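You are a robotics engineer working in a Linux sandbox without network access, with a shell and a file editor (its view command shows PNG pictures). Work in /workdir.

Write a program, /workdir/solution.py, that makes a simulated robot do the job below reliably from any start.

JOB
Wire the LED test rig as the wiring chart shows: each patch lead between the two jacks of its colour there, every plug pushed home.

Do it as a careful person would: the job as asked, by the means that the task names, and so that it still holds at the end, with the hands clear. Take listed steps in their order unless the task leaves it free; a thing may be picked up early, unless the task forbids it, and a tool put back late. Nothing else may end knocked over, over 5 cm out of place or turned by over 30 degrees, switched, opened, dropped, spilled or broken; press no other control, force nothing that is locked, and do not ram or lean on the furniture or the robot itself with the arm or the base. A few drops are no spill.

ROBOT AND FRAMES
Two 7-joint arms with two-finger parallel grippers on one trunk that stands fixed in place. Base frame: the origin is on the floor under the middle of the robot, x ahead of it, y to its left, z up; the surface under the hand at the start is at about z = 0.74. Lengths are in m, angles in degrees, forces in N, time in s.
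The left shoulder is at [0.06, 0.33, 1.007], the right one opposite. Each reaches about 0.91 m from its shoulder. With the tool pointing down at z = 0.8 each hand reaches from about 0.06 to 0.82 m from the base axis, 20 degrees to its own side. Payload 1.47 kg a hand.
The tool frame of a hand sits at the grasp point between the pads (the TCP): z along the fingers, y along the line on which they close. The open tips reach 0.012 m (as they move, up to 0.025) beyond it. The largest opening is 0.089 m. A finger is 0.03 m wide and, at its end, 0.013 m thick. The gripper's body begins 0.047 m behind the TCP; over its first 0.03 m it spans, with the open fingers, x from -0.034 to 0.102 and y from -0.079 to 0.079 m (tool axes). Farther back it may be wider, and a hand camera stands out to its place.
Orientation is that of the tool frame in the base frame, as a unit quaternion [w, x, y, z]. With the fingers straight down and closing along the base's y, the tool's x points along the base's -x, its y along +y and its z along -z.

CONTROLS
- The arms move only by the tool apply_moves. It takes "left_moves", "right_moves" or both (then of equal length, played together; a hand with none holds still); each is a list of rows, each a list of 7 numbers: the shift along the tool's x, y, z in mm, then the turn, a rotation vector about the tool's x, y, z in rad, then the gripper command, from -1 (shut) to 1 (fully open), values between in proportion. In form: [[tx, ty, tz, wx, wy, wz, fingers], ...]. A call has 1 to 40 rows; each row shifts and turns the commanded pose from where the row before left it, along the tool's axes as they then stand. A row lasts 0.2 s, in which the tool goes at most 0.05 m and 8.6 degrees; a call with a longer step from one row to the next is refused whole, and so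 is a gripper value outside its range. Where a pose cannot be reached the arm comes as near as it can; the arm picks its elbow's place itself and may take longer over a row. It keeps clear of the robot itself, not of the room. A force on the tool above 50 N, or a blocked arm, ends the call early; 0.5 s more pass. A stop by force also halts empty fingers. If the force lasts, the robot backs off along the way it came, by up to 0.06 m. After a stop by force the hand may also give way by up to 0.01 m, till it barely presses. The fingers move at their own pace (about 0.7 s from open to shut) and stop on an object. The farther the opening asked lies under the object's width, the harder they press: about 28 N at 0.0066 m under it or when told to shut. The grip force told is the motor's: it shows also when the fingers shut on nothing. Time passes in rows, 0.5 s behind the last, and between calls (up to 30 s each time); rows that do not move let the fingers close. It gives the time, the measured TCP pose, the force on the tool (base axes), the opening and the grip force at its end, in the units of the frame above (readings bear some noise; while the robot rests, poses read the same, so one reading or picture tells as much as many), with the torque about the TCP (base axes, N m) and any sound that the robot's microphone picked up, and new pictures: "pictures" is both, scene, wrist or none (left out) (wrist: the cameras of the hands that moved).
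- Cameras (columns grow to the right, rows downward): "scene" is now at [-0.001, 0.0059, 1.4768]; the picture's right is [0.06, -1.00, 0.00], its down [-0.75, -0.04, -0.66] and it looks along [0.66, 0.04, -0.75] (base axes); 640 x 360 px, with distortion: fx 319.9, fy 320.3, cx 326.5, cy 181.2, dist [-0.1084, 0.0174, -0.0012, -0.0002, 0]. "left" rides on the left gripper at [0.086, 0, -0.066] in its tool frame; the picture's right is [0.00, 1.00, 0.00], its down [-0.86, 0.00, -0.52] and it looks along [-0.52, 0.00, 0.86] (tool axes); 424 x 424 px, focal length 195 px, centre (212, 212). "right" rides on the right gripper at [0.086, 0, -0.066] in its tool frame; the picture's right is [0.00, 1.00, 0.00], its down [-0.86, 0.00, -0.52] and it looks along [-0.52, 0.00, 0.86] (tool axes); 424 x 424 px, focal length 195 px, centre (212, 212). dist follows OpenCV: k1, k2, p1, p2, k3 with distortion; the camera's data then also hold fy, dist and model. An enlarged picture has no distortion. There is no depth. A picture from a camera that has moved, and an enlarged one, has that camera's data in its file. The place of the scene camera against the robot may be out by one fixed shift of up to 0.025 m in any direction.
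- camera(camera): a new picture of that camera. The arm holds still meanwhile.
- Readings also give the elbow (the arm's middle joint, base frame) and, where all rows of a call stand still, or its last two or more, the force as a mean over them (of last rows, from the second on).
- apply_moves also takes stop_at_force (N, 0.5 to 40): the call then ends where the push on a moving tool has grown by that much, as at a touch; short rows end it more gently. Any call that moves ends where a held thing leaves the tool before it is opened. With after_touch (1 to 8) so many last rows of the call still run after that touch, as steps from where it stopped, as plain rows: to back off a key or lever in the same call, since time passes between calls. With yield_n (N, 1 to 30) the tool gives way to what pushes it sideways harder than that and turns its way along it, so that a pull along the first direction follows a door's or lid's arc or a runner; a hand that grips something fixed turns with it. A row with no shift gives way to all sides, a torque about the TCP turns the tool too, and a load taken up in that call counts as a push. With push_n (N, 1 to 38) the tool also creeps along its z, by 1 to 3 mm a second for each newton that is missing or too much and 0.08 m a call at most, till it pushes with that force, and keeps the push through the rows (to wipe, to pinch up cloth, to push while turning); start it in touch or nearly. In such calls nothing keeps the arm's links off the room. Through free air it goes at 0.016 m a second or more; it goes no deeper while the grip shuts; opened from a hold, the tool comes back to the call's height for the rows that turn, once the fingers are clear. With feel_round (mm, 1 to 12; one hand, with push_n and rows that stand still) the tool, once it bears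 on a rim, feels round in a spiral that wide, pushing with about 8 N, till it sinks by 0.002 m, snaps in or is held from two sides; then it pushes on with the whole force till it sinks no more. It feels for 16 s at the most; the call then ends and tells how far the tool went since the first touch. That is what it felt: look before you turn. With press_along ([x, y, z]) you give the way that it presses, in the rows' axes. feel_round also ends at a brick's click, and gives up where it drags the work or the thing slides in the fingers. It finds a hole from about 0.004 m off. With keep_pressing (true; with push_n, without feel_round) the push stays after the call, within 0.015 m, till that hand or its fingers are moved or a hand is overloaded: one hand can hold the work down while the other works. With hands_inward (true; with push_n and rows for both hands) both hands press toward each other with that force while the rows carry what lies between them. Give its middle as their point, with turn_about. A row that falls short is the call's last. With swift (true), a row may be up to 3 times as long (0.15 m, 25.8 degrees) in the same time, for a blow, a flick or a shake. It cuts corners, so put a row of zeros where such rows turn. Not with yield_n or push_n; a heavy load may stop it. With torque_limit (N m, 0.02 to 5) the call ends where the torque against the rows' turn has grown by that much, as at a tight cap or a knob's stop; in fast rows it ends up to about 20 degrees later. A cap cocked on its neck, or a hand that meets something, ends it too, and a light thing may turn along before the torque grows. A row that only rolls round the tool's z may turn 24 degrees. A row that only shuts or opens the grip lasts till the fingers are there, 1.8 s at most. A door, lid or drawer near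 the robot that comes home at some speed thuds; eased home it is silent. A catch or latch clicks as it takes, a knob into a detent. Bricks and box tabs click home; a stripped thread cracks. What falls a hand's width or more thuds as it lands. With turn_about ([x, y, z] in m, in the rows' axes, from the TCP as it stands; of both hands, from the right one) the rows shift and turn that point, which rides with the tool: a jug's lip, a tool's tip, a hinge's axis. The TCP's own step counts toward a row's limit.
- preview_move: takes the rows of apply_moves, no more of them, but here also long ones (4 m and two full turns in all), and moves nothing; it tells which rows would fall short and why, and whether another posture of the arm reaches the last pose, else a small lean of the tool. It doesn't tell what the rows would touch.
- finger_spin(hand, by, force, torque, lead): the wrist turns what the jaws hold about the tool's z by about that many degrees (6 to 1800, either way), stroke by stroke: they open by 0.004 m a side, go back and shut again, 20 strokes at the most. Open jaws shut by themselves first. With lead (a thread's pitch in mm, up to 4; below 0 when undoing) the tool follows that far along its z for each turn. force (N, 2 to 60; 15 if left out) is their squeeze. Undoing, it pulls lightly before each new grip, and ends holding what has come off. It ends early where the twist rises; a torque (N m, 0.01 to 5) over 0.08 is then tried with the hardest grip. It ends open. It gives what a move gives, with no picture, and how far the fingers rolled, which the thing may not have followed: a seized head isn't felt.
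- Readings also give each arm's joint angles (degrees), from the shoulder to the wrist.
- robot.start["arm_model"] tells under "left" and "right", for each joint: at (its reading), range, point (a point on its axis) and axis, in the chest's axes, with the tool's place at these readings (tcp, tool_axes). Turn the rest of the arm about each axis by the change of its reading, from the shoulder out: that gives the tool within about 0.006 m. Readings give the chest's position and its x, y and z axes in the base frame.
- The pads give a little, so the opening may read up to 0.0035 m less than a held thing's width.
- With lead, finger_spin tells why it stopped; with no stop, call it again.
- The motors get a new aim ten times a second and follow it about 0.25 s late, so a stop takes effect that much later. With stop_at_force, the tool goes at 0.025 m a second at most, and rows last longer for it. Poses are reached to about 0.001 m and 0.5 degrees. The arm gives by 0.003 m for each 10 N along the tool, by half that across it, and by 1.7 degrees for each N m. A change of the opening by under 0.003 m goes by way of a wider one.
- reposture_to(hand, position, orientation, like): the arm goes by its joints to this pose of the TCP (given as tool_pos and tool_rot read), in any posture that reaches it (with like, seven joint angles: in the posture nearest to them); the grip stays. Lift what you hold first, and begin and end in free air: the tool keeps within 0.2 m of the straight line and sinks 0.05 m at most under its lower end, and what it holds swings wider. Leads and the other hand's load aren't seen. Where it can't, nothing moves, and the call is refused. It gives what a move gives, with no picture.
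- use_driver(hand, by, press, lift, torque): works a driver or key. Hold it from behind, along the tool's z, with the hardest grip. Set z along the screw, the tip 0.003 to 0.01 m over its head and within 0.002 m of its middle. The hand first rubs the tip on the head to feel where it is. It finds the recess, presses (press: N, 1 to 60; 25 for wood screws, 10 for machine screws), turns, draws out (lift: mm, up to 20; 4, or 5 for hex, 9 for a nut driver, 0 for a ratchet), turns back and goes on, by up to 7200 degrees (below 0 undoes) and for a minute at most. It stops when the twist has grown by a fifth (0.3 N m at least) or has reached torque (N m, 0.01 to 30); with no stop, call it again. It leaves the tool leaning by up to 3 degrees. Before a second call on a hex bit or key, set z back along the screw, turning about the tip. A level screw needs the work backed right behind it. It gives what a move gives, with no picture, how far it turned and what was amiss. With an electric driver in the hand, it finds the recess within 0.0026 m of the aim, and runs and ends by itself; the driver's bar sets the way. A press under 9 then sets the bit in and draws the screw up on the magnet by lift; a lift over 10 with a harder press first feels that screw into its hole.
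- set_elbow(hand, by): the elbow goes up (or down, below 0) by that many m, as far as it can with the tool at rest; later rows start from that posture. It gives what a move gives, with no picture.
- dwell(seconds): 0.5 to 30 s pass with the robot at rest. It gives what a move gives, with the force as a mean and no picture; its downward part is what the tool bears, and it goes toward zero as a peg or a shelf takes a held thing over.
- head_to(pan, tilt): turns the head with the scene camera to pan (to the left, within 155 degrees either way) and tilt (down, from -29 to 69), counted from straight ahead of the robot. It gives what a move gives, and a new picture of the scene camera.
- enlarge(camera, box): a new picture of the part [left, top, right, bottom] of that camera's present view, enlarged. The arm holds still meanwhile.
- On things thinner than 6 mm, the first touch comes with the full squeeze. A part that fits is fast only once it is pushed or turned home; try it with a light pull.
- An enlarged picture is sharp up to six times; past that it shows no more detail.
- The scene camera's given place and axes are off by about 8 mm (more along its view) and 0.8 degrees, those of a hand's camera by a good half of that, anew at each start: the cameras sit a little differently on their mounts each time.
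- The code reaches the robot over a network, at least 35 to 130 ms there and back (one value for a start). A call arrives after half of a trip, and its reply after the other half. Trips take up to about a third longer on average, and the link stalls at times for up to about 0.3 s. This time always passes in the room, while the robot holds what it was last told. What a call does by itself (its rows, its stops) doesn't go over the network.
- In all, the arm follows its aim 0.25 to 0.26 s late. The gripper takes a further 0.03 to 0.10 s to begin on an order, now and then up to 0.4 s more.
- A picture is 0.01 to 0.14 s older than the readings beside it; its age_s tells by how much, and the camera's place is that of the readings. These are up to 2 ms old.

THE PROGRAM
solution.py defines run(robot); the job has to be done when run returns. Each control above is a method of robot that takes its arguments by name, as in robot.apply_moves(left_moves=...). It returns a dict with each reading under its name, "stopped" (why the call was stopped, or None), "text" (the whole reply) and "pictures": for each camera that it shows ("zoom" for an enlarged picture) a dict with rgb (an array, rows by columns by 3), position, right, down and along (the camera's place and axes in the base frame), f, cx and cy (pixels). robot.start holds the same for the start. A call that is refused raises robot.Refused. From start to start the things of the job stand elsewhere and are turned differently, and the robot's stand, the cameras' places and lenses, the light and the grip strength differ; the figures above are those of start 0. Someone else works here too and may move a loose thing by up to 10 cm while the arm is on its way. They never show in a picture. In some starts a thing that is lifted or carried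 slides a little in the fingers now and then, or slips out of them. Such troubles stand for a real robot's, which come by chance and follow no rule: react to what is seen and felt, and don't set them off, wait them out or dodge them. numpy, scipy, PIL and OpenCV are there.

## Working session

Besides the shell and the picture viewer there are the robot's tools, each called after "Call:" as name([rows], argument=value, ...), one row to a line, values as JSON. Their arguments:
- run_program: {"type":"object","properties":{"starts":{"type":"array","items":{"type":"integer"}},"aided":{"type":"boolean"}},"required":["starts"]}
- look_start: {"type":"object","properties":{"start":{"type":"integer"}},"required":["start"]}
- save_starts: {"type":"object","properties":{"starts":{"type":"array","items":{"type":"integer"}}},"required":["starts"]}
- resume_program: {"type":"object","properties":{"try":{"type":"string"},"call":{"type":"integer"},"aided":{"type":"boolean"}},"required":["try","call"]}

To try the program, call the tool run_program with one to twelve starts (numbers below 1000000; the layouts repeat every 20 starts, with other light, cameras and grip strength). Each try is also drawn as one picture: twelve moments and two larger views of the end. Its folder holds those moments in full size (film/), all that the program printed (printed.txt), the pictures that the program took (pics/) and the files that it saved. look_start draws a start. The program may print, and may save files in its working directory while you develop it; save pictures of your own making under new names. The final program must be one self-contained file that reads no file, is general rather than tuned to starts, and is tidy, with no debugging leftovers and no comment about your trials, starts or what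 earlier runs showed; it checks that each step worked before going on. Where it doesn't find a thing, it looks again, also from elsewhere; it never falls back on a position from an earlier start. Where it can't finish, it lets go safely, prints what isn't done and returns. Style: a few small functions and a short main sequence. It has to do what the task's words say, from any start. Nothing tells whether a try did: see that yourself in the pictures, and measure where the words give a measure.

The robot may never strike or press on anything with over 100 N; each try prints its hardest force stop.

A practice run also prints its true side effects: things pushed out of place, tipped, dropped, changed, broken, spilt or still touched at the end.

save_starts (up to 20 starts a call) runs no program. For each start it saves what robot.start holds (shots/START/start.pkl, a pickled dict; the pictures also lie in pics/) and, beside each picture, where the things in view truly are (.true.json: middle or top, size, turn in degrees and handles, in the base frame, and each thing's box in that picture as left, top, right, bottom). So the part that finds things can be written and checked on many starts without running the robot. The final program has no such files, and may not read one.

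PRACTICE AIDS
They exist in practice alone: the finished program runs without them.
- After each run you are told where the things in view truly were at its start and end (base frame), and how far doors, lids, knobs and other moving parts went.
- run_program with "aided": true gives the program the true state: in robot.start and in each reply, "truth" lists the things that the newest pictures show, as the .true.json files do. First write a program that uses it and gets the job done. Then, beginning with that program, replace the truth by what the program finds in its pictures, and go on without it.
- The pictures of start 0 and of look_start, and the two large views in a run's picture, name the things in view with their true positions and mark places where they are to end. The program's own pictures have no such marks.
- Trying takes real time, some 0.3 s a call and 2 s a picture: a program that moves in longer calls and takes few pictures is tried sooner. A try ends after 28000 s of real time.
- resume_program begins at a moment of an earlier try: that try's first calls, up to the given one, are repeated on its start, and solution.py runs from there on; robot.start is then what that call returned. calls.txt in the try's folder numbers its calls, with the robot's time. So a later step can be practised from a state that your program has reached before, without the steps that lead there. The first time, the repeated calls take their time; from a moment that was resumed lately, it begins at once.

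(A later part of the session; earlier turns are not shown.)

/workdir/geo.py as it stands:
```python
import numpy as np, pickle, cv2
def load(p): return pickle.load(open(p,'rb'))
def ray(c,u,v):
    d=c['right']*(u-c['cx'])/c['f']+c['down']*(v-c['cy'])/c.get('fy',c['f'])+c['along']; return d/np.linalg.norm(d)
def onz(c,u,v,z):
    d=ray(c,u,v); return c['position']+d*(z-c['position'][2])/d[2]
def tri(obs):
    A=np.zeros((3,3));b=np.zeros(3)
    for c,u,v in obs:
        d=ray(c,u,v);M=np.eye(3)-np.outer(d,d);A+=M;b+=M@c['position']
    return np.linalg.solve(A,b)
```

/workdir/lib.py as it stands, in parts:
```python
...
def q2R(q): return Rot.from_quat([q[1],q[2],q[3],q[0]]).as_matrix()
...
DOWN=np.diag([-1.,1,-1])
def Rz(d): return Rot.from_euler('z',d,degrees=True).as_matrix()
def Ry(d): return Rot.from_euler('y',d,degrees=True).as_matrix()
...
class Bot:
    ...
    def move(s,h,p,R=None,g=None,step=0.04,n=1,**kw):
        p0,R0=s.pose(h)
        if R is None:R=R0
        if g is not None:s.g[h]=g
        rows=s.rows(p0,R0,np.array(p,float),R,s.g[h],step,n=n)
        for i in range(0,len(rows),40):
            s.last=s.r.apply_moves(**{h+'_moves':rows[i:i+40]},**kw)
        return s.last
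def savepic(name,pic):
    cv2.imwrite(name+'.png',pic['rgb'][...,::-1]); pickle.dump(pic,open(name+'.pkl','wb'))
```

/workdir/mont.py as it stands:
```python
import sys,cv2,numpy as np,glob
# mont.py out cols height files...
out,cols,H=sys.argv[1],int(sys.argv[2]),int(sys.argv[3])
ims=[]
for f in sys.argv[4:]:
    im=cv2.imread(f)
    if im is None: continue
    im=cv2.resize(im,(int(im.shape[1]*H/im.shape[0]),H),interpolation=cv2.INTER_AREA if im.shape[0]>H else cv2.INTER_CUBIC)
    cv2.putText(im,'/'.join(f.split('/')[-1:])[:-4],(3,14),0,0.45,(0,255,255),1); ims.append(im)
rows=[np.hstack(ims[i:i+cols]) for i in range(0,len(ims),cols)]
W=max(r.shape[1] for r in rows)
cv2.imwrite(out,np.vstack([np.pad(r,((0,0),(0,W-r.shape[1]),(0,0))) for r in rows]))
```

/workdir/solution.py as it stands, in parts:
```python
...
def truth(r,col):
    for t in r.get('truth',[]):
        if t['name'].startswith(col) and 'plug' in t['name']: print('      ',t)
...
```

View /workdir/viz/a.png

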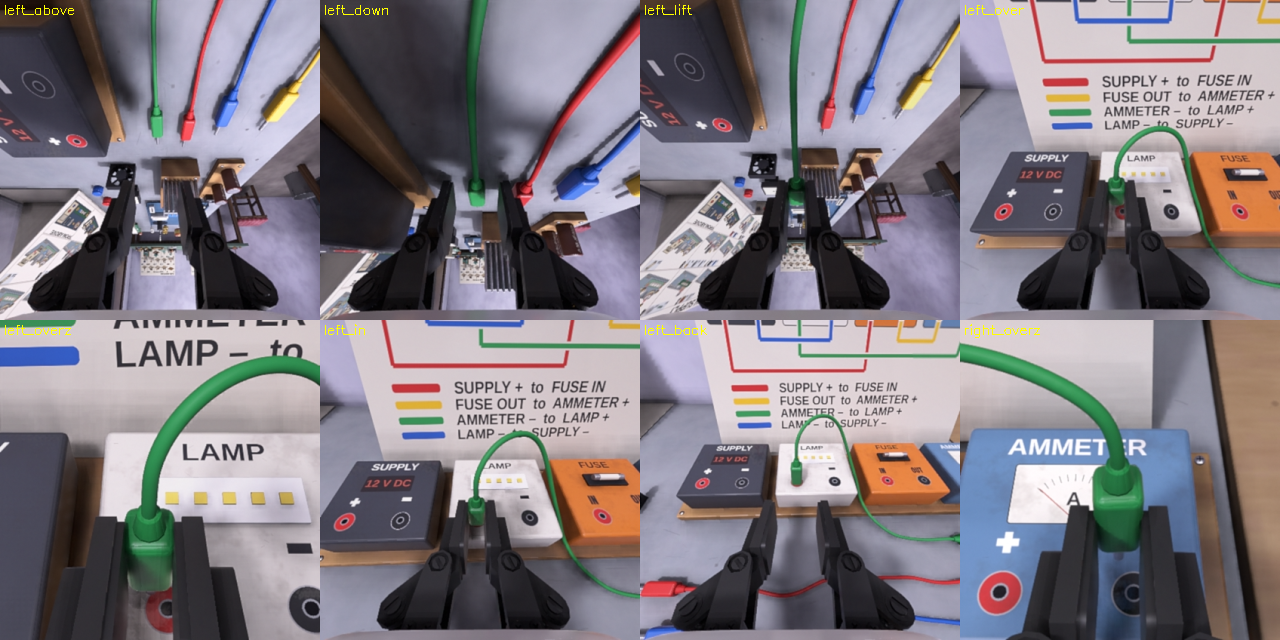

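View /workdir/viz/b.png

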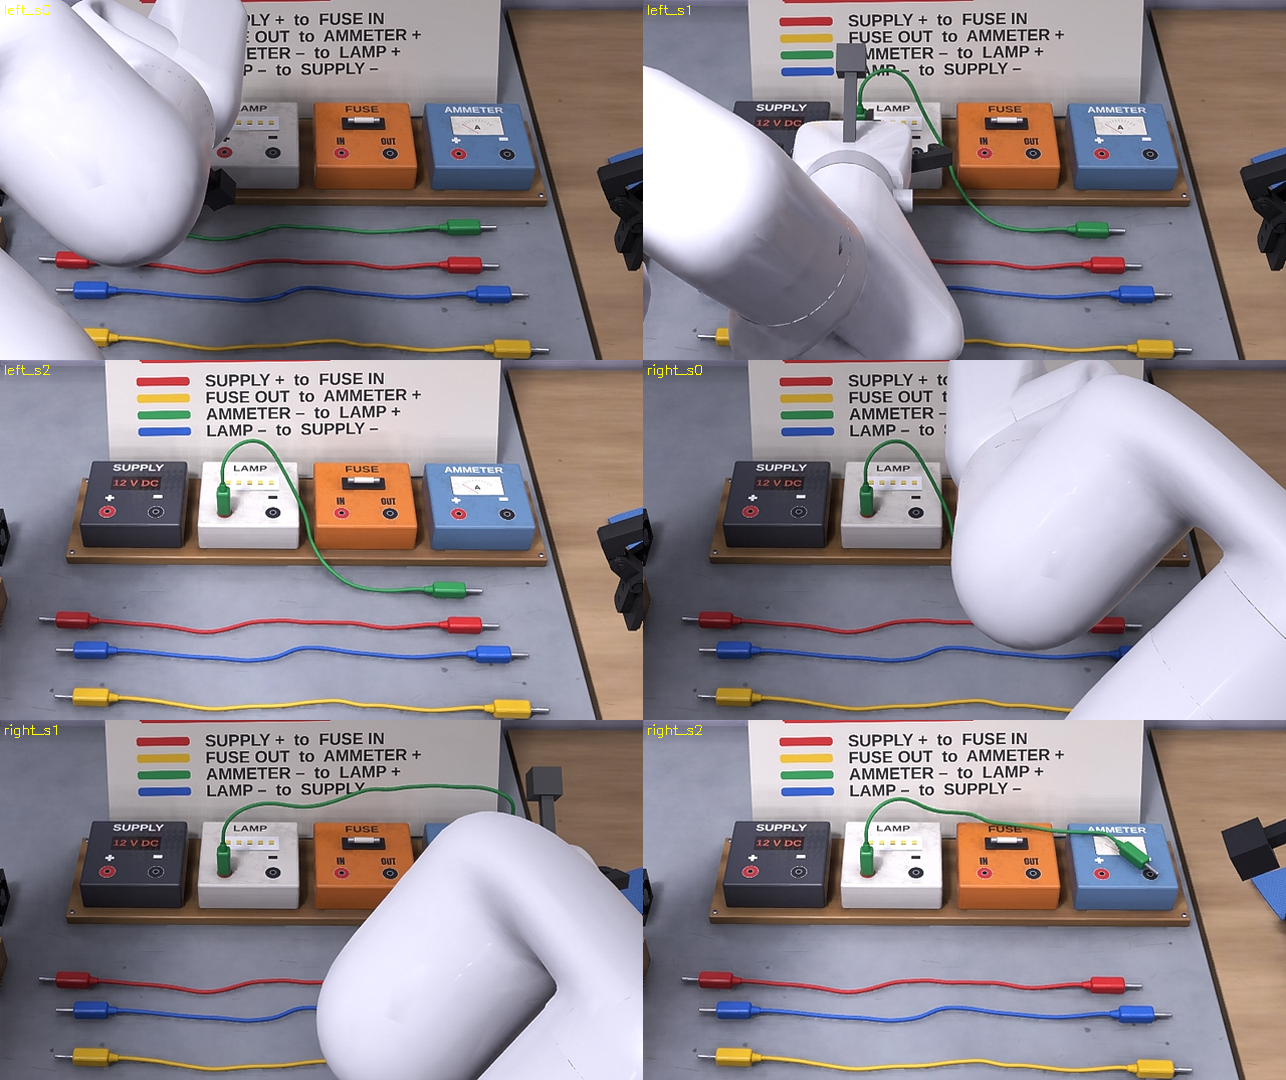

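```bash
cd /workdir
cat > main.py <<'E'
CAM=np.array([0.086,0,-0.066]); ALONG=np.array([-0.5176,0,0.8556])
def settle(b,h,n=2):
    b.last=b.r.apply_moves(**{h+'_moves':[[0,0,0,0,0,0,b.g[h]]]*n})
def view(b,h,target,R,dist):
    p=np.array(target)-R@(ALONG*dist+CAM)
    b.move(h,p,R); settle(b,h)
    r=b.r.camera(camera=h); pic=r['pictures'][h]
    pic['tool_pos']=b.last[h+'_tool_pos']; pic['tool_rot']=b.last[h+'_tool_rot']
    print(h,np.round(p,3),b.last[h+'_tool_pos'],b.last['stopped'],b.last[h+'_joint angles'])
    return pic
def run(robot):
    b=Bot(robot)
    hs=[t for t in robot.start['truth'] if t['name']=='heat sink'][0]['centre']
    C=np.array([hs[0]+0.101,hs[1]-0.315,0.787])
    print('C',C); pickle.dump(C,open('C.pkl','wb'))
    b.move('left',[0.35,0.42,1.05],DOWN); b.move('right',[0.35,-0.42,1.05],DOWN)
    r=robot.head_to(pan=float(np.degrees(np.arctan2(C[1],C[0]))),tilt=46); savepic('sc',r['pictures']['scene'])
    r=robot.enlarge(camera='scene',box=[215,115,435,239]); savepic('sz0',r['pictures']['zoom'])
    r=robot.enlarge(camera='scene',box=[235,45,415,146]); savepic('sz1',r['pictures']['zoom'])
    r=robot.enlarge(camera='scene',box=[205,150,445,285]); savepic('sz2',r['pictures']['zoom']); pickle.dump(r['truth'],open('truth.pkl','wb'))
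    for h,s in (('left',1),('right',-1)):
        V=[(DOWN,0.05,0.25),(Rz(s*45)@DOWN@Ry(15),0.05,0.24),(Rz(s*90)@DOWN@Ry(25),0.06,0.24),(Rz(s*135)@DOWN@Ry(40),0.05,0.24),(Rz(s*180)@DOWN@Ry(60),0.05,0.24),(Rz(s*165)@DOWN@Ry(60),-0.03,0.22)]
        for i,(R,dy,dist) in enumerate(V):
            pic=view(b,h,C+[0,s*dy,0],R,dist); savepic(f'{h}{i}',pic)
        b.move(h,[0.40,s*0.40,1.0],Rz(s*90)@DOWN)
    if abs(C[0]-0.696)<0.01 and abs(C[1]+0.035)<0.01:
        b.move('right',[0.50,-0.05,0.95],Rz(-90)@DOWN@Ry(90),g=-0.5); settle(b,'right')
        pickle.dump(b.last,open('rp.pkl','wb'))
        pic=view(b,'left',[0.50,-0.08,0.95],Rz(90)@DOWN@Ry(45),0.3); savepic('g0',pic)
        r=robot.enlarge(camera='scene',box=[280,120,440,210]); savepic('g1',r['pictures']['zoom'])
E
cat lib.py main.py > solution.py; python3 -c "
from lib import *
np.set_printoptions(precision=2,suppress=True)
print(Rz(90)@DOWN@Ry(25)); print(Rz(180)@DOWN@Ry(60))"
```

```text
[[-0.   -1.   -0.  ]
 [-0.91  0.   -0.42]
 [ 0.42  0.   -0.91]]
[[ 0.5  -0.    0.87]
 [-0.   -1.   -0.  ]
 [ 0.87  0.   -0.5 ]]
```

Call:
run_program(starts=[0,2,3,13], aided=true)

```text
start 0: the program ran to its end; ended at 62 s after 50 calls; force stops 0; side effects: none; picture: runs/005_start0/film.png
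truly, at the start (base frame, m): red patch lead middle [0.592, 0.003, 0.743]; red banana plug middle [0.594, 0.195, 0.746], turned -82.0 degrees; red banana plug middle [0.59, -0.19, 0.746], turned -80.0 degrees; yellow patch lead middle [0.503, -0.027, 0.743]; yellow banana plug middle [0.508, 0.166, 0.746], turned -108.0 degrees; yellow banana plug middle [0.498, -0.219, 0.746], turned -81.0 degrees; green patch lead middle [0.632, -0.003, 0.743]; green banana plug middle [0.628, 0.19, 0.746], turned -75.0 degrees; green banana plug middle [0.636, -0.195, 0.746], turned -72.0 degrees; blue patch lead middle [0.558, -0.019, 0.743]; blue banana plug middle [0.558, 0.173, 0.746], turned -109.0 degrees; blue banana plug middle [0.556, -0.212, 0.746], turned -77.0 degrees; smoothing capacitor middle [0.515, 0.276, 0.765], turned -90.0 degrees; heat sink middle [0.595, 0.28, 0.791], turned -90.0 degrees; smoothing capacitor middle [0.515, 0.33, 0.765], turned -90.0 degrees; fuse carrier middle [0.595, 0.333, 0.765], turned -90.0 degrees
truly, at the end (base frame, m): red patch lead middle [0.592, 0.003, 0.743]; red banana plug middle [0.594, 0.195, 0.746], turned -82.0 degrees; red banana plug middle [0.59, -0.19, 0.746], turned -80.0 degrees; yellow patch lead middle [0.503, -0.027, 0.743]; yellow banana plug middle [0.508, 0.166, 0.746], turned -108.0 degrees; yellow banana plug middle [0.498, -0.219, 0.746], turned -81.0 degrees; green patch lead middle [0.632, -0.003, 0.743]; green banana plug middle [0.628, 0.19, 0.746], turned -75.0 degrees; blue patch lead middle [0.558, -0.019, 0.743]; blue banana plug middle [0.558, 0.173, 0.746], turned -109.0 degrees; blue banana plug middle [0.556, -0.212, 0.746], turned -77.0 degrees; smoothing capacitor middle [0.515, 0.276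, 0.765], turned -90.0 degrees; heat sink middle [0.595, 0.28, 0.791], turned -90.0 degrees; wiring chart middle [0.886, -0.031, 0.873], turned -88.0 degrees; cooling fan middle [0.685, 0.275, 0.76], turned -90.0 degrees; smoothing capacitor middle [0.515, 0.33, 0.765], turned -90.0 degrees
C [ 0.696 -0.035  0.787]
left [0.653 0.015 0.935] [0.6517, 0.0146, 0.9343] None [50.2, 52.1, -45.1, 56.0, 34.3, 83.2, -166.1]
left [0.695 0.014 0.931] [0.6694, 0.0161, 0.9328] None [31.9, 67.0, -38.5, 21.0, 40.1, 100.1, -141.7]
left [0.696 0.049 0.929] [0.696, 0.0494, 0.9299] None [35.0, 46.7, -32.2, 64.4, 49.5, 74.5, -91.8]
left [0.653 0.058 0.918] [0.6534, 0.0574, 0.9169] None [53.3, 24.8, -32.3, 109.3, 71.7, 25.0, -78.1]
left [0.594 0.015 0.89 ] [0.5951, 0.0149, 0.8912] None [94.5, 56.2, -62.1, 99.8, 159.3, -10.6, -96.6]
left [ 0.607 -0.041  0.872] [0.6069, -0.0418, 0.8727] None [95.0, 59.3, -61.4, 100.8, 148.3, 3.9, -90.0]
right [ 0.653 -0.085  0.935] [0.6516, -0.0864, 0.9353] None [167.8, -50.2, -120.1, 70.0, -42.3, 81.7, -137.0]
right [ 0.695 -0.084  0.931] [0.6792, -0.0868, 0.9323] None [174.3, -71.5, -95.1, 42.4, -63.8, 102.2, -110.7]
right [ 0.696 -0.119  0.929] [0.6958, -0.1193, 0.9294] None [149.5, -76.6, -87.8, 69.8, -58.8, 80.7, -50.1]
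right [ 0.653 -0.128  0.918] [0.6534, -0.1263, 0.9184] None [124.4, -71.8, -92.8, 112.7, -83.9, 41.6, 15.7]
right [ 0.594 -0.085  0.89 ] [0.594, -0.0858, 0.8896] None [136.0, -61.5, -95.6, 133.1, -135.6, 74.1, 107.3]
right [ 0.607 -0.029  0.872] [0.6083, -0.0297, 0.8722] None [140.2, -66.0, -100.8, 125.9, -143.1, 58.9, 99.1]
left [0.5   0.006 1.134] [0.4995, 0.0079, 1.1317] None [136.2, 4.8, -117.9, 104.7, 50.8, 69.5, -86.7]

start 2: the program ran to its end; ended at 43 s after 44 calls; force stops 0; side effects: none; picture: runs/005_start2/film.png
truly, at the start (base frame, m): red patch lead middle [0.483, -0.125, 0.743]; red banana plug middle [0.482, 0.067, 0.746], turned -81.0 degrees; red banana plug middle [0.483, -0.318, 0.746], turned -79.0 degrees; yellow patch lead middle [0.39, -0.144, 0.743]; yellow banana plug middle [0.383, 0.048, 0.746], turned -104.0 degrees; yellow banana plug middle [0.397, -0.336, 0.746], turned -77.0 degrees; green patch lead middle [0.536, -0.125, 0.743]; green banana plug middle [0.528, 0.068, 0.746], turned -74.0 degrees; green banana plug middle [0.543, -0.317, 0.746], turned -71.0 degrees; blue patch lead middle [0.44, -0.103, 0.743]; blue banana plug middle [0.426, 0.09, 0.746], turned -105.0 degrees; blue banana plug middle [0.453, -0.295, 0.746], turned -73.0 degrees; heat sink middle [0.495, 0.18, 0.791], turned -90.0 degrees; smoothing capacitor middle [0.415, 0.176, 0.765], turned -90.0 degrees; fuse carrier middle [0.495, 0.233, 0.765], turned -90.0 degrees; smoothing capacitor middle [0.415, 0.23, 0.765], turned -90.0 degrees
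truly, at the end (base frame, m): red patch lead middle [0.483, -0.125, 0.743]; red banana plug middle [0.482, 0.067, 0.746], turned -81.0 degrees; red banana plug middle [0.483, -0.318, 0.746], turned -79.0 degrees; yellow patch lead middle [0.39, -0.144, 0.743]; yellow banana plug middle [0.383, 0.048, 0.746], turned -104.0 degrees; yellow banana plug middle [0.397, -0.336, 0.746], turned -77.0 degrees; green patch lead middle [0.536, -0.125, 0.743]; green banana plug middle [0.528, 0.068, 0.746], turned -74.0 degrees; green banana plug middle [0.543, -0.317, 0.746], turned -71.0 degrees; blue patch lead middle [0.44, -0.103, 0.743]; blue banana plug middle [0.426, 0.09, 0.746], turned -105.0 degrees; blue banana plug middle [0.453, -0.295, 0.746], turned -73.0 degrees; wiring chart middle [0.788, -0.075, 0.873], turned -93.0 degrees; cube relay middle [0.495, 0.284, 0.78], turned -90.0 degrees; square rectifier middle [0.415, 0.284, 0.755], turned -90.0 degrees; supply chassis middle [0.48, 0.475, 0.774], turned -90.0 degrees
C [ 0.596 -0.135  0.787]
left [ 0.553 -0.085  0.935] [0.5521, -0.0843, 0.9343] None [57.6, 39.5, -27.3, 70.3, 17.7, 74.2, -149.0]
left [ 0.595 -0.086  0.931] [0.5944, -0.0843, 0.9314] None [42.9, 53.1, -24.1, 46.7, 33.5, 88.3, -110.7]
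left [ 0.596 -0.051  0.929] [0.5954, -0.0507, 0.9296] None [55.1, 34.2, -34.5, 86.4, 47.8, 61.1, -85.6]
left [ 0.553 -0.042  0.918] [0.5539, -0.0423, 0.9182] None [74.4, 19.4, -35.4, 118.7, 69.1, 12.2, -65.1]
left [ 0.494 -0.085  0.89 ] [0.4954, -0.0851, 0.8903] None [98.6, 52.6, -43.6, 94.4, 130.8, -32.0, -64.7]
left [ 0.507 -0.141  0.872] [0.5065, -0.1406, 0.8715] None [104.9, 59.2, -52.4, 97.9, 123.1, -12.7, -58.5]
right [ 0.553 -0.185  0.935] [0.556, -0.1862, 0.9361] None [-97.5, -36.1, 99.6, 107.1, 38.0, 70.7, 169.8]
right [ 0.595 -0.184  0.931] [0.5747, -0.1832, 0.9325] None [-113.8, -84.2, 68.6, 92.1, 83.9, 119.0, 175.5]
right [ 0.596 -0.219  0.929] [0.5748, -0.183, 0.9325] None [-117.0, -91.1, 61.9, 92.0, 91.1, 126.1, 175.2]
right [ 0.553 -0.228  0.918] [0.5748, -0.1831, 0.9325] None [-117.0, -91.1, 61.9, 92.0, 91.1, 126.1, 175.2]
right [ 0.494 -0.185  0.89 ] [0.5748, -0.183, 0.9325] None [-117.0, -91.1, 61.9, 92.0, 91.1, 126.1, 175.2]
right [ 0.507 -0.129  0.872] [0.5748, -0.1831, 0.9325] None [-117.0, -91.1, 61.9, 92.0, 91.1, 126.1, 175.2]

start 3: the program ran to its end; ended at 50 s after 44 calls; force stops 0; side effects: none; picture: runs/005_start3/film.png
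truly, at the start (base frame, m): red patch lead middle [0.532, 0.037, 0.743]; red banana plug middle [0.527, 0.229, 0.746], turned -79.0 degrees; red banana plug middle [0.537, -0.156, 0.746], turned -78.0 degrees; yellow patch lead middle [0.443, 0.019, 0.743]; yellow banana plug middle [0.441, 0.211, 0.746], turned -106.0 degrees; yellow banana plug middle [0.444, -0.174, 0.746], turned -79.0 degrees; green patch lead middle [0.59, 0.026, 0.743]; green banana plug middle [0.595, 0.219, 0.746], turned -78.0 degrees; green banana plug middle [0.585, -0.166, 0.746], turned -74.0 degrees; blue patch lead middle [0.486, 0.014, 0.743]; blue banana plug middle [0.474, 0.207, 0.746], turned -105.0 degrees; blue banana plug middle [0.498, -0.178, 0.746], turned -73.0 degrees; yellow duster middle [0.398, -0.391, 0.761]; smoothing capacitor middle [0.465, 0.326, 0.765], turned -90.0 degrees; heat sink middle [0.545, 0.33, 0.791], turned -90.0 degrees; smoothing capacitor middle [0.465, 0.38, 0.765], turned -90.0 degrees
truly, at the end (base frame, m): red patch lead middle [0.532, 0.037, 0.743]; red banana plug middle [0.527, 0.229, 0.746], turned -79.0 degrees; red banana plug middle [0.537, -0.156, 0.746], turned -78.0 degrees; yellow patch lead middle [0.443, 0.019, 0.743]; yellow banana plug middle [0.441, 0.211, 0.746], turned -106.0 degrees; yellow banana plug middle [0.444, -0.174, 0.746], turned -79.0 degrees; green patch lead middle [0.59, 0.026, 0.743]; green banana plug middle [0.595, 0.219, 0.746], turned -78.0 degrees; green banana plug middle [0.585, -0.166, 0.746], turned -74.0 degrees; blue patch lead middle [0.486, 0.014, 0.743]; blue banana plug middle [0.474, 0.207, 0.746], turned -105.0 degrees; blue banana plug middle [0.498, -0.178, 0.746], turned -73.0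 degrees; yellow duster middle [0.398, -0.391, 0.761]; smoothing capacitor middle [0.465, 0.38, 0.765], turned -90.0 degrees; smoothing capacitor middle [0.465, 0.326, 0.765], turned -90.0 degrees; square rectifier middle [0.465, 0.434, 0.755], turned -90.0 degrees
C [0.646 0.015 0.787]
left [0.603 0.065 0.935] [0.604, 0.0672, 0.9357] None [59.7, 35.6, -46.5, 84.0, 26.4, 71.7, -169.8]
left [0.645 0.064 0.931] [0.646, 0.0629, 0.9324] None [40.2, 50.9, -42.2, 56.2, 43.5, 92.3, -129.7]
left [0.646 0.099 0.929] [0.645, 0.0987, 0.9286] None [50.2, 38.5, -50.6, 86.5, 56.7, 73.8, -103.2]
left [0.603 0.108 0.918] [0.6034, 0.1079, 0.9189] None [75.1, 18.6, -57.0, 122.6, 78.9, 28.4, -87.0]
left [0.544 0.065 0.89 ] [0.5441, 0.0652, 0.8901] None [109.0, 54.9, -72.4, 118.3, 165.5, -3.0, -100.3]
left [0.557 0.009 0.872] [0.5571, 0.0085, 0.872] None [108.9, 58.5, -70.7, 119.1, 153.4, 12.1, -92.1]
right [ 0.603 -0.035  0.935] [0.6026, -0.0349, 0.9347] None [52.1, 34.5, -32.8, 80.0, 19.0, 71.0, -162.3]
right [ 0.645 -0.034  0.931] [0.6449, -0.0343, 0.9318] None [36.3, 51.3, -31.2, 51.3, 36.4, 90.9, -123.6]
right [ 0.646 -0.069  0.929] [0.6458, -0.0698, 0.929] None [45.5, 35.9, -39.8, 85.0, 51.1, 69.1, -98.2]
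right [ 0.603 -0.078  0.918] [0.6039, -0.0766, 0.9185] None [62.9, 16.2, -39.5, 120.8, 73.5, 21.8, -81.4]
right [ 0.544 -0.035  0.89 ] [0.545, -0.0351, 0.8899] None [107.0, 55.6, -70.2, 112.1, 169.0, -7.4, -103.1]
right [0.557 0.021 0.872] [0.556, 0.0209, 0.872] None [107.4, 58.9, -68.1, 113.6, 154.3, 7.7, -92.1]

start 13: the program ran to its end; ended at 50 s after 44 calls; force stops 0; side effects: none; picture: runs/005_start13/film.png
truly, at the start (base frame, m): red patch lead middle [0.539, -0.145, 0.743]; red banana plug middle [0.534, 0.047, 0.746], turned -80.0 degrees; red banana plug middle [0.543, -0.338, 0.746], turned -78.0 degrees; yellow patch lead middle [0.446, -0.088, 0.743]; yellow banana plug middle [0.436, 0.104, 0.746], turned -103.0 degrees; yellow banana plug middle [0.456, -0.28, 0.746], turned -76.0 degrees; green patch lead middle [0.582, -0.11, 0.743]; green banana plug middle [0.579, 0.082, 0.746], turned -76.0 degrees; green banana plug middle [0.584, -0.303, 0.746], turned -72.0 degrees; blue patch lead middle [0.487, -0.148, 0.743]; blue banana plug middle [0.468, 0.043, 0.746], turned -103.0 degrees; blue banana plug middle [0.506, -0.34, 0.746], turned -71.0 degrees; heat sink middle [0.545, 0.18, 0.791], turned -90.0 degrees; smoothing capacitor middle [0.465, 0.176, 0.765], turned -90.0 degrees; smoothing capacitor middle [0.465, 0.23, 0.765], turned -90.0 degrees; fuse carrier middle [0.545, 0.233, 0.765], turned -90.0 degrees
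truly, at the end (base frame, m): red patch lead middle [0.539, -0.145, 0.743]; red banana plug middle [0.534, 0.047, 0.746], turned -80.0 degrees; red banana plug middle [0.543, -0.338, 0.746], turned -78.0 degrees; yellow patch lead middle [0.446, -0.088, 0.743]; yellow banana plug middle [0.436, 0.104, 0.746], turned -103.0 degrees; yellow banana plug middle [0.456, -0.28, 0.746], turned -76.0 degrees; green patch lead middle [0.582, -0.11, 0.743]; green banana plug middle [0.579, 0.082, 0.746], turned -76.0 degrees; green banana plug middle [0.584, -0.303, 0.746], turned -72.0 degrees; blue patch lead middle [0.487, -0.148, 0.743]; blue banana plug middle [0.468, 0.043, 0.746], turned -103.0 degrees; blue banana plug middle [0.506, -0.34, 0.746], turned -71.0 degrees; yellow duster middle [0.399, -0.541, 0.761]; square rectifier middle [0.465, 0.284, 0.755], turned -90.0 degrees; cube relay middle [0.545, 0.284, 0.78], turned -90.0 degrees; smoothing capacitor middle [0.465, 0.23, 0.765], turned -90.0 degrees
C [ 0.646 -0.135  0.787]
left [ 0.603 -0.085  0.935] [0.6037, -0.0855, 0.9353] None [47.4, 51.7, -22.5, 47.8, 17.6, 83.0, -149.1]
left [ 0.645 -0.086  0.931] [0.6139, -0.0859, 0.9332] None [40.5, 62.4, -20.2, 27.5, 21.5, 93.6, -136.0]
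left [ 0.646 -0.051  0.929] [0.6459, -0.0501, 0.9291] None [41.8, 42.1, -24.1, 70.5, 43.2, 65.3, -82.1]
left [ 0.603 -0.042  0.918] [0.6031, -0.0424, 0.9178] None [60.8, 24.4, -26.3, 110.1, 63.3, 15.2, -62.1]
left [ 0.544 -0.085  0.89 ] [0.5449, -0.0857, 0.8901] None [74.7, 47.5, -16.6, 91.0, 103.3, -42.1, -53.2]
left [ 0.557 -0.141  0.872] [0.5568, -0.1413, 0.8723] None [77.1, 48.7, -20.6, 96.4, 81.6, -29.7, -37.8]
right [ 0.603 -0.185  0.935] [0.6047, -0.1861, 0.9354] None [141.1, -40.6, -108.6, 95.0, -39.9, 74.1, -140.0]
right [ 0.645 -0.184  0.931] [0.6446, -0.183, 0.9312] None [154.0, -50.2, -120.2, 71.5, -27.7, 84.8, -106.4]
right [ 0.646 -0.219  0.929] [0.6458, -0.2195, 0.9297] None [135.6, -41.0, -118.4, 93.5, -12.5, 60.2, -75.7]
right [ 0.603 -0.228  0.918] [0.6034, -0.2278, 0.9183] None [108.9, -26.1, -100.9, 133.5, 10.2, 11.4, -54.7]
right [ 0.544 -0.185  0.89 ] [0.5446, -0.1841, 0.8899] None [158.6, -35.8, -119.9, 146.5, 45.3, -69.4, -35.5]
right [ 0.557 -0.129  0.872] [0.5565, -0.1293, 0.8731] None [157.8, -40.0, -121.6, 145.3, 30.3, -63.0, -39.5]
```

```bash
cd /workdir/runs/005_start0; python3 ../../mont.py /workdir/viz/a.png 4 320 left0.png left2.png left3.png left4.png right5.png g0.png g1.png; grep -h -o '{"name": "wiring chart[^}]*}' pics/*.json ../005_start2/pics/*.json | head -2; python3 -c "
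import pickle
for s in (0,2,3,13):
  print([t for t in pickle.load(open(f'../005_start{s}/truth.pkl','rb')) if 'chart' in t['name']])"
```

```text
[]
[]
[]
[]
```

View /workdir/viz/a.png

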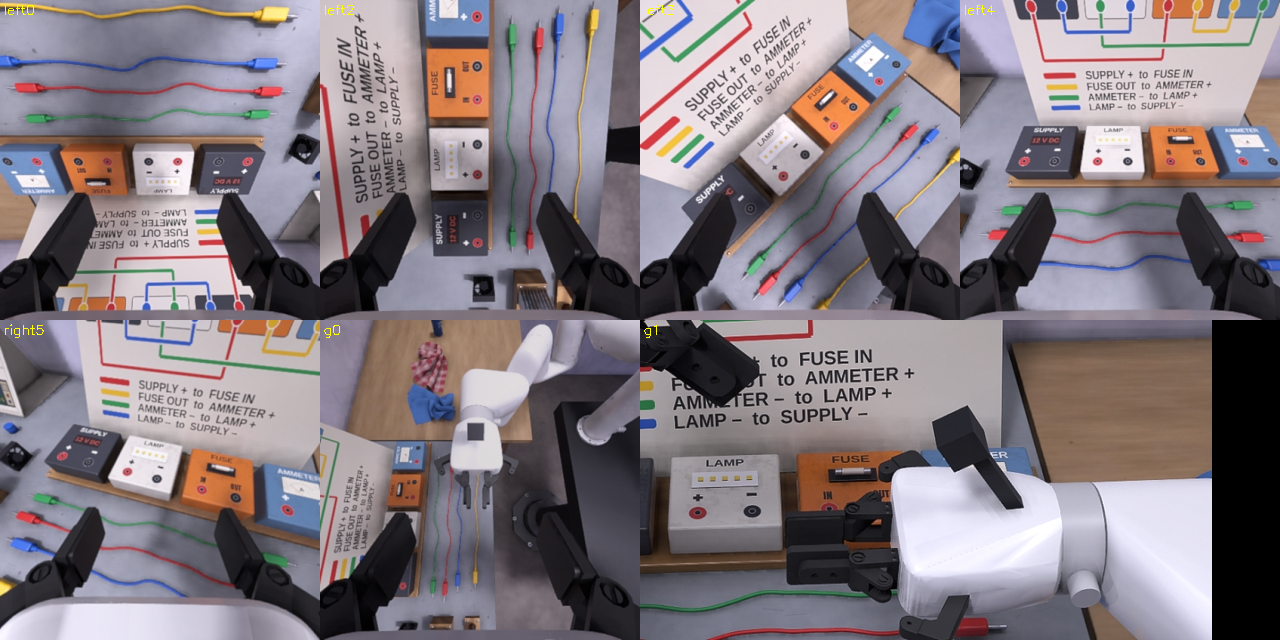

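```bash
cd /workdir; cat > t1.py <<'E'
from geo import *
from lib import q2R
d='runs/005_start0/'
g=load(d+'g0.pkl'); r=load(d+'rp.pkl')
p=np.array(r['right_tool_pos']);R=q2R(r['right_tool_rot']); print(r['right_gripper_width'])
ys,zs=np.meshgrid(np.arange(-100,100,0.25),np.arange(-160,40,0.25))
P=p+(ys[...,None]*R[:,1]+zs[...,None]*R[:,2])/1000-g['position']
u=P@g['right']/(P@g['along'])*g['f']+g['cx'];v=P@g['down']/(P@g['along'])*g['f']+g['cy']
im=cv2.remap(g['rgb'],u.astype('f4'),v.astype('f4'),cv2.INTER_CUBIC)[...,::-1].copy()
for k in range(0,800,80):
    cv2.line(im,(k,0),(k,800),(0,255,255),1);cv2.line(im,(0,k),(800,k),(0,255,255),1)
    cv2.putText(im,str(k//4-100),(k+2,12),0,.45,(0,0,255));cv2.putText(im,str(k//4-160),(2,k+12),0,.45,(0,0,255))
cv2.imwrite('viz/a.png',im[200:])
E
python3 t1.py
```

```text
0.0223
```

View /workdir/viz/a.png

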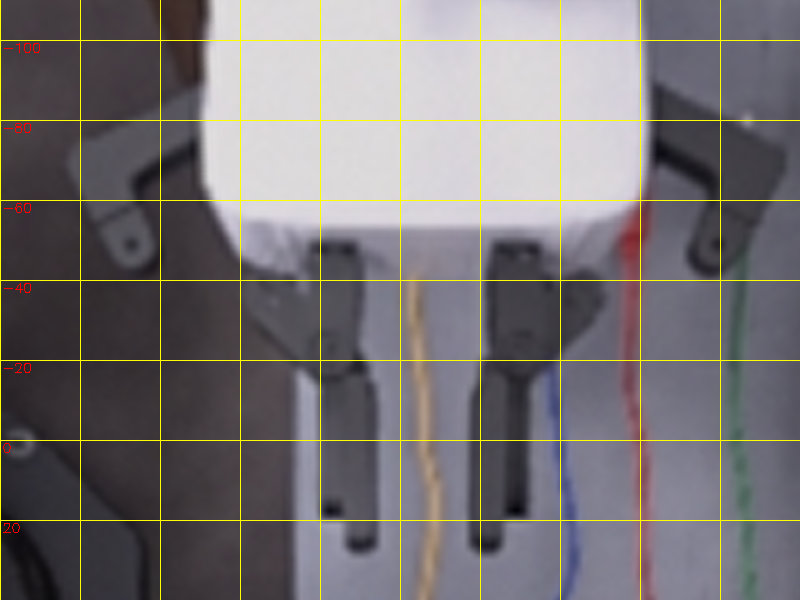

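```bash
cd /workdir
cat > t1.py <<'E'
import json,pickle,numpy as np,cv2,collections
S=collections.defaultdict(list)
for i in range(20):
    s=pickle.load(open(f'shots/{i}/start.pkl','rb'))
    for c in ['scene','left','right']:
        im=s['pictures'][c]['rgb']; hsv=cv2.cvtColor(im.astype('f4')/255,cv2.COLOR_RGB2HSV)
        for t in json.load(open(f'shots/{i}/pics/000_{c}.true.json'))['things']:
            if 'plug' in t['name']:
                l,tp,r,b=t['box']; P=hsv[max(tp,0):b+1,max(l,0):r+1].reshape(-1,3)
                if len(P)<20: continue
                P=P[np.argsort(-P[:,1]*P[:,2])[:max(4,len(P)//8)]]
                P[:,0]=(P[:,0]+60)%360-60
                S[t['name'][:3],c[0]=='s'].append(np.median(P,0))
            if t['name']=='yellow patch lead':
                l,tp,r,b=t['box']; P=im[max(tp-3,0):b+4,max(l,0):r+1].reshape(-1,3)
                if len(P)>20: S['table',c[0]=='s'].append(np.median(P,0))
np.set_printoptions(precision=2,suppress=True)
for k,v in sorted(S.items()): print(k,len(v),np.percentile(v,[3,50,97],axis=0).T.tolist().__repr__()[:0],*np.percentile(v,[3,50,97],axis=0).T)
E
python3 t1.py
```

```text
Traceback (most recent call last):
  File "/workdir/t1.py", line 9, in <module>
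    l,tp,r,b=t['box']; P=hsv[max(tp,0):b+1,max(l,0):r+1].reshape(-1,3)
             ~^^^^^^^
KeyError: 'box'
```

```bash
cd /workdir; sed -i "s/            if 'plug' in t\['name'\]:/            if 'box' not in t: continue\n            if 'plug' in t['name']:/" t1.py; python3 t1.py
```

```text
('blu', False) 71  [219.16 223.14 225.84] [0.59 0.68 0.75] [0.54 0.85 0.99]
('blu', True) 40  [221.69 223.76 226.9 ] [0.62 0.65 0.69] [0.51 0.73 0.89]
('gre', False) 78  [134.92 139.57 144.46] [0.51 0.56 0.62] [0.41 0.6  0.75]
('gre', True) 40  [134.91 140.52 144.35] [0.43 0.49 0.54] [0.4  0.54 0.67]
('red', False) 73  [-4.82 -2.66 -0.96] [0.62 0.7  0.74] [0.54 0.81 0.97]
('red', True) 40  [-5.54 -3.3  -0.76] [0.61 0.65 0.69] [0.51 0.7  0.89]
('table', False) 40  [157.   171.   208.98] [153.51 171.   205.81] [161.  178.5 211. ]
('table', True) 20  [139.   159.5  180.59] [137.71 158.5  181.15] [146.28 166.5  198.01]
('yel', False) 65  [39.49 46.06 59.65] [0.52 0.64 0.75] [0.62 0.95 1.  ]
('yel', True) 40  [39.61 43.5  50.36] [0.59 0.65 0.71] [0.57 0.91 1.  ]
```

```bash
cd /workdir; cat > vis.py <<'E'
import numpy as np, cv2
from scipy.optimize import least_squares
from scipy.spatial.transform import Rotation as Rot

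HUE = {"red": -3.0, "yellow": 46.0, "green": 140.0, "blue": 223.0}

class View:
    def __init__(self, pic, fix=np.zeros(6)):
        self.rgb = pic["rgb"]
        self.f, self.c = float(pic["f"]), np.array([pic["cx"], pic["cy"]], float)
        axes = np.column_stack([pic["right"], pic["down"], pic["along"]])
        self.told = np.array(pic["position"], float), Rot.from_matrix(axes).as_matrix()
        self.correct(fix)
    def correct(self, fix):
        pos, axes = self.told
        self.pos, self.axes = pos + axes @ fix[:3], axes @ Rot.from_rotvec(fix[3:]).as_matrix()
        return self
    def project(self, points):
        q = (np.asarray(points) - self.pos) @ self.axes
        return q[..., :2] / np.maximum(q[..., 2:], 1e-3) * self.f + self.c
    def ray(self, pixel):
        pixel=np.asarray(pixel,float)
        return np.concatenate([(pixel - self.c) / self.f, np.ones(pixel.shape[:-1]+(1,))],-1) @ self.axes.T
    def on_level(self, pixel, z):
        d = self.ray(pixel)
        return self.pos + d * ((z - self.pos[2]) / d[..., 2:])
    def sample(self, points):
        uv = self.project(points).astype(np.float32)
        return cv2.remap(self.rgb, uv[..., 0], uv[..., 1], cv2.INTER_CUBIC)

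def grid(centre, half_x, half_y, step):
    i, j = np.meshgrid(np.arange(-half_x, half_x + step / 2, step), np.arange(-half_y, half_y + step / 2, step), indexing="ij")
    return centre + np.stack([i, j, np.zeros_like(i)], -1)

def ring_centre(view, guess, reach):
    step=0.0005
    pts = grid(guess, reach+0.012, reach+0.012, step)
    im = cv2.GaussianBlur(view.sample(pts).astype(np.float32), (0, 0), 1.2)
    im=np.sqrt(np.maximum(im,0))
    gi, gj = np.gradient(im, axis=(0, 1))
    # double-angle gradient field
    z=((gi+1j*gj)**2).sum(-1); mag=np.abs(z); z=z/(np.sqrt(mag)+1e-6); mag=np.abs(z)
    k=np.arange(-19,20); K=k[:,None]+1j*k[None,:]; r=np.abs(K)
    w=((r>3)&(r<19)).astype(float); U=w*(K/np.maximum(r,1))**2
    f=lambda a,b: cv2.filter2D(a.astype(np.float32),-1,b.astype(np.float32))
    num=f(z.real,U.real)+f(z.imag,U.imag); den=f(mag,w)+0.02*w.sum()
    s=(num/den); s[:24]=s[-24:]=-1; s[:,:24]=s[:,-24:]=-1
    i,j=np.unravel_index(s.argmax(),s.shape)
    def sub(a,b,c): return np.clip(0.5*(a-c)/(a-2*b+c-1e-9),-.5,.5)
    p=pts[i,j]+step*np.array([sub(*s[i-1:i+2,j]),sub(*s[i,j-1:j+2]),0])
    return p,s[i,j]
E
cat > t1.py <<'E'
from vis import *; import pickle,sys
from geo import load
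np.set_printoptions(precision=2,suppress=True,linewidth=200)
OFF=np.array([.198,.150,.082,.034,-.034,-.082,-.150,-.198])
for st in (0,2,3,13):
    d=f'runs/005_start{st}/'; C=load(d+'C.pkl'); J=C+np.outer(OFF,[0,1,0])
    obs=[]
    for hi,h in enumerate(('left','right')):
        for i in range(6):
            v=View(load(d+f'{h}{i}.pkl')); sc=[]
            for k in range(8):
                uv=v.project(J[k])
                if min(uv)<15 or max(uv)>409: sc.append(-1);continue
                p,s=ring_centre(v,J[k],0.018); sc.append(s)
                if s>0.5: obs.append((hi,v,k,v.project(p)))
            if st==0: print(h,i,np.array(sc))
    def res(x):
        return np.concatenate([v.correct(x[24+6*hi:30+6*hi]).project(J[k]+x[3*k:3*k+3])-uv for hi,v,k,uv in obs]+[x[24:]*10])
    r=least_squares(res,np.zeros(36),loss='soft_l1',f_scale=0.3,x_scale=0.001)
    x=r.x; print(st,'rms',np.sqrt(np.mean(r.fun[:-12]**2)),np.abs(r.fun).max(),len(obs)); print(x[:24].reshape(8,3).T*1000); print(x[24:].reshape(2,6)*[1000,1000,1000,57.3,57.3,57.3])
E
python3 t1.py
```

```text
left 0 [0.89 0.78 0.95 0.96 0.91 0.94 0.93 0.92]
left 1 [ 0.87  0.75  0.96  0.96  0.91  0.95  0.96 -1.  ]
left 2 [ 0.92  0.83  0.96  0.97  0.94  0.96  0.96 -1.  ]
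left 3 [0.6  0.88 0.97 0.96 0.92 0.95 0.95 0.94]
left 4 [ 0.89  0.77  0.96  0.95  0.9   0.94  0.94 -1.  ]
left 5 [-1.    0.9   0.97  0.97  0.93  0.94  0.95  0.91]
right 0 [0.9  0.69 0.94 0.95 0.88 0.95 0.93 0.9 ]
right 1 [-1.    0.87  0.97  0.96  0.93  0.95  0.95  0.58]
right 2 [-1.    0.85  0.97  0.96  0.92  0.95  0.96  0.94]
right 3 [0.93 0.78 0.96 0.96 0.91 0.95 0.96 0.59]
right 4 [-1.    0.76  0.95  0.96  0.9   0.95  0.95  0.92]
right 5 [ 0.88  0.72  0.96  0.96  0.93  0.95  0.95 -1.  ]
0 rms 2.223130655560869 24.289387582741597 88
[[ 1.36  1.57  1.2   1.05  0.84  0.67  0.45  0.69]
 [-0.1   0.54  0.52  0.65  0.82  0.99  1.18  0.93]
 [ 1.23  0.57  0.56  0.35  0.35  0.17  0.01 -0.39]]
[[ 2.3   1.41  8.37  0.5   0.33  0.33]
 [ 2.23  2.43 -3.14 -0.02 -0.62  0.08]]
2 rms 2.1951469960974195 11.39517973190678 87
[[-1.02 -0.6  -0.51 -0.49 -0.48 -0.63 -0.7  -0.56]
 [ 0.41  1.    0.81  0.64  0.56  0.8   1.3  -6.97]
 [ 1.94  1.29  1.    0.93  1.05  1.33  1.69 -6.75]]
[[ 3.88 -3.81  0.13  0.24 -0.24 -0.09]
 [ 2.14  6.87 -1.18  0.45  0.04 -0.37]]
3 rms 1.6296265788571673 15.16838237847179 89
[[-0.09 -0.09 -0.3  -0.48 -0.69 -0.85 -1.07 -1.28]
 [ 0.61  0.7   0.51  0.32  0.06 -0.12 -0.45  0.07]
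 [ 0.7   0.57  0.33  0.26  0.3   0.1  -0.06  0.47]]
[[ 7.06  3.09 -1.88 -0.05  0.04  0.52]
 [ 2.44 -2.06  2.62 -0.15 -0.12  0.02]]
13 rms 1.9908447992229334 18.89836279385463 89
[[ 1.61  1.35  1.14  0.97  0.77  0.63  0.47 -0.14]
 [ 0.65  0.28  0.47  0.58  0.76  0.89  1.07  2.19]
 [ 0.56  0.88  0.74  0.63  0.53  0.3   0.13  0.92]]
[[-0.06  0.07  1.66 -0.23 -0.13  0.27]
 [-0.45 -1.4  -1.42 -0.07  0.52  0.14]]
```

```bash
cd /workdir; cat > t1.py <<'E'
from vis import *; import pickle,sys
from geo import load
np.set_printoptions(precision=2,suppress=True,linewidth=200)
OFF=np.array([.198,.150,.082,.034,-.034,-.082,-.150,-.198])
for st in (0,3,13):
    d=f'runs/005_start{st}/'; C=load(d+'C.pkl'); J=C+np.outer(OFF,[0,1,0])
    obs=[]
    for hi,h in enumerate(('left','right')):
        for i in range(6):
            v=View(load(d+f'{h}{i}.pkl')); sc=[]
            for k in range(8):
                uv=v.project(J[k])
                if min(uv)<15 or max(uv)>409: sc.append(-1);continue
                p,s=ring_centre(v,J[k],0.018); sc.append(s)
                if s>0.68: obs.append((hi,v,k,v.project(p),i))
    for mode in (0,1):
      def res(x):
        out=[]
        for hi,v,k,uv,i in obs:
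            q=(v.correct(x[24+6*hi:30+6*hi]).project(J[k]+x[3*k:3*k+3])-v.c)/v.f
            e=x[36+4*hi:40+4*hi]*mode
            out.append(q*(1+e[0]+e[1]*q@q)*v.f+v.c+e[2:]*v.f-uv)
        return np.concatenate(out+[x[24:]*3])
      r=least_squares(res,np.zeros(44),loss='cauchy',f_scale=0.3,x_scale=0.001)
      x=r.x; e=r.fun[:-20].reshape(-1,2); print(st,mode,'pct',np.percentile(np.abs(e),[50,90,99]),len(obs)); print(x[:24].reshape(8,3).T*1000); print(x[24:36].reshape(2,6)*[1000,1000,1000,57.3,57.3,57.3],x[36:]*100)
    if st==0:
        for hi in (0,1):
            for i in range(6): print(hi,i,np.array([ee for ee,o in zip(e,obs) if o[0]==hi and o[4]==i]).T.ravel())
E
python3 t1.py
```

```text
0 0 pct [0.1  0.31 0.5 ] 85
[[1.62 1.59 1.2  1.02 0.78 0.6  0.34 0.28]
 [0.38 0.54 0.49 0.63 0.81 1.   1.22 1.55]
 [0.82 0.56 0.61 0.41 0.39 0.24 0.09 0.13]]
[[ 2.3   1.43  8.35  0.5   0.33  0.37]
 [ 2.13  2.54 -3.1   0.01 -0.61  0.1 ]] [0. 0. 0. 0. 0. 0. 0. 0.]
0 1 pct [0.07 0.23 0.53] 85
[[ 1.38  1.46  1.13  0.99  0.8   0.62  0.38  0.19]
 [ 0.    0.46  0.49  0.64  0.8   0.96  1.16  1.41]
 [ 1.37  0.98  0.77  0.48  0.36  0.16  0.01 -0.11]]
[[ 1.29  3.28  6.57  0.47  0.32  0.39]
 [ 5.75  0.3  -0.53  0.1  -0.56  0.15]] [ 0.78  0.02 -0.47  0.85 -1.01 -0.05  1.58 -1.1 ]
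0 0 [ 0.04  0.12  0.11  0.13  0.02  0.02 -0.02 -0.03 -0.22 -0.13 -0.11 -0.13 -0.09 -0.06 -0.06  0.  ]
0 1 [ 0.03 -0.17  0.13  0.03  0.06  0.08  0.06  0.01 -0.18 -0.05  0.   -0.11 -0.13 -0.15]
0 2 [ 0.11  0.03 -0.09 -0.14 -0.16 -0.19 -0.28  0.26  0.28  0.06  0.   -0.03 -0.12 -0.14]
0 3 [-0.06 -0.03 -0.06 -0.1  -0.08 -0.06 -0.04 -0.02 -0.06 -0.03  0.    0.06  0.07  0.05]
0 4 [ 0.05  0.01  0.05  0.05  0.04  0.02 -0.01  0.09 -0.04  0.06  0.09  0.02  0.05  0.01]
0 5 [ 0.07  0.07  0.   -0.01 -0.01 -0.05  0.05 -0.05  0.07  0.12  0.17  0.25  0.2   0.29]
1 0 [-0.1   0.45  0.05  0.02  0.05  0.06  0.01  0.    0.2  -0.03  0.24  0.22  0.15  0.23  0.19  0.24]
1 1 [-0.35 -0.29 -0.19  0.    0.15  0.27  0.08  0.08  0.07  0.1   0.12  0.05]
1 2 [-0.71 -0.63 -0.49 -0.27 -0.16 -0.08  0.   -0.04  0.05  0.01  0.01  0.01 -0.12 -0.13]
1 3 [-0.04  0.01 -0.09 -0.11 -0.1  -0.11 -0.09 -0.03 -0.11 -0.14 -0.07 -0.08 -0.06 -0.04]
1 4 [-0.01 -0.02  0.    0.09  0.11  0.11  0.12 -0.07 -0.04 -0.03 -0.07 -0.04 -0.14 -0.09]
1 5 [ 0.32  0.05  0.07  0.1   0.13  0.21  0.23 -0.1  -0.04 -0.09 -0.1  -0.03 -0.02  0.06]
3 0 pct [0.14 0.3  0.57] 87
[[ 0.18 -0.01 -0.25 -0.45 -0.71 -0.89 -1.15 -1.25]
 [ 1.01  0.64  0.5   0.32  0.07 -0.1  -0.43 -0.45]
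 [ 0.46  0.71  0.39  0.3   0.3   0.07 -0.11 -0.12]]
[[ 7.01  3.05 -1.83 -0.06  0.04  0.56]
 [ 2.34 -1.74  2.65 -0.08 -0.1   0.06]] [0. 0. 0. 0. 0. 0. 0. 0.]
3 1 pct [0.12 0.24 0.41] 87
[[ 0.06 -0.03 -0.27 -0.49 -0.71 -0.88 -1.05 -1.12]
 [ 0.8   0.8   0.52  0.28  0.02 -0.15 -0.44 -0.66]
 [ 0.68  0.47  0.29  0.29  0.3   0.06 -0.22 -0.49]]
[[ 9.81  5.98 -5.7   0.    0.04  0.57]
 [ 3.48 -4.18  5.81 -0.01 -0.08  0.07]] [ 1.42  0.29  1.14  1.08 -1.28 -0.01  0.51 -1.15]
13 0 pct [0.09 0.32 0.55] 86
[[1.46 1.34 1.13 0.97 0.78 0.64 0.48 0.4 ]
 [0.14 0.2  0.42 0.54 0.78 0.96 1.25 1.58]
 [0.95 0.9  0.76 0.67 0.59 0.39 0.28 0.31]]
[[-0.07 -0.12  1.74 -0.27 -0.13  0.24]
 [-0.47 -1.23 -1.18 -0.01  0.52  0.13]] [0. 0. 0. 0. 0. 0. 0. 0.]
13 1 pct [0.07 0.25 0.39] 86
[[1.35 1.29 1.13 0.98 0.82 0.69 0.54 0.29]
 [0.05 0.3  0.49 0.59 0.79 0.95 1.23 1.61]
 [1.14 0.89 0.72 0.62 0.48 0.3  0.21 0.35]]
[[-2.05  2.21  1.73 -0.28 -0.15  0.26]
 [ 2.11 -4.01 -0.18 -0.04  0.5   0.16]] [ 0.03 -0.01 -0.88  0.99 -0.4  -0.03  1.02 -1.12]
```

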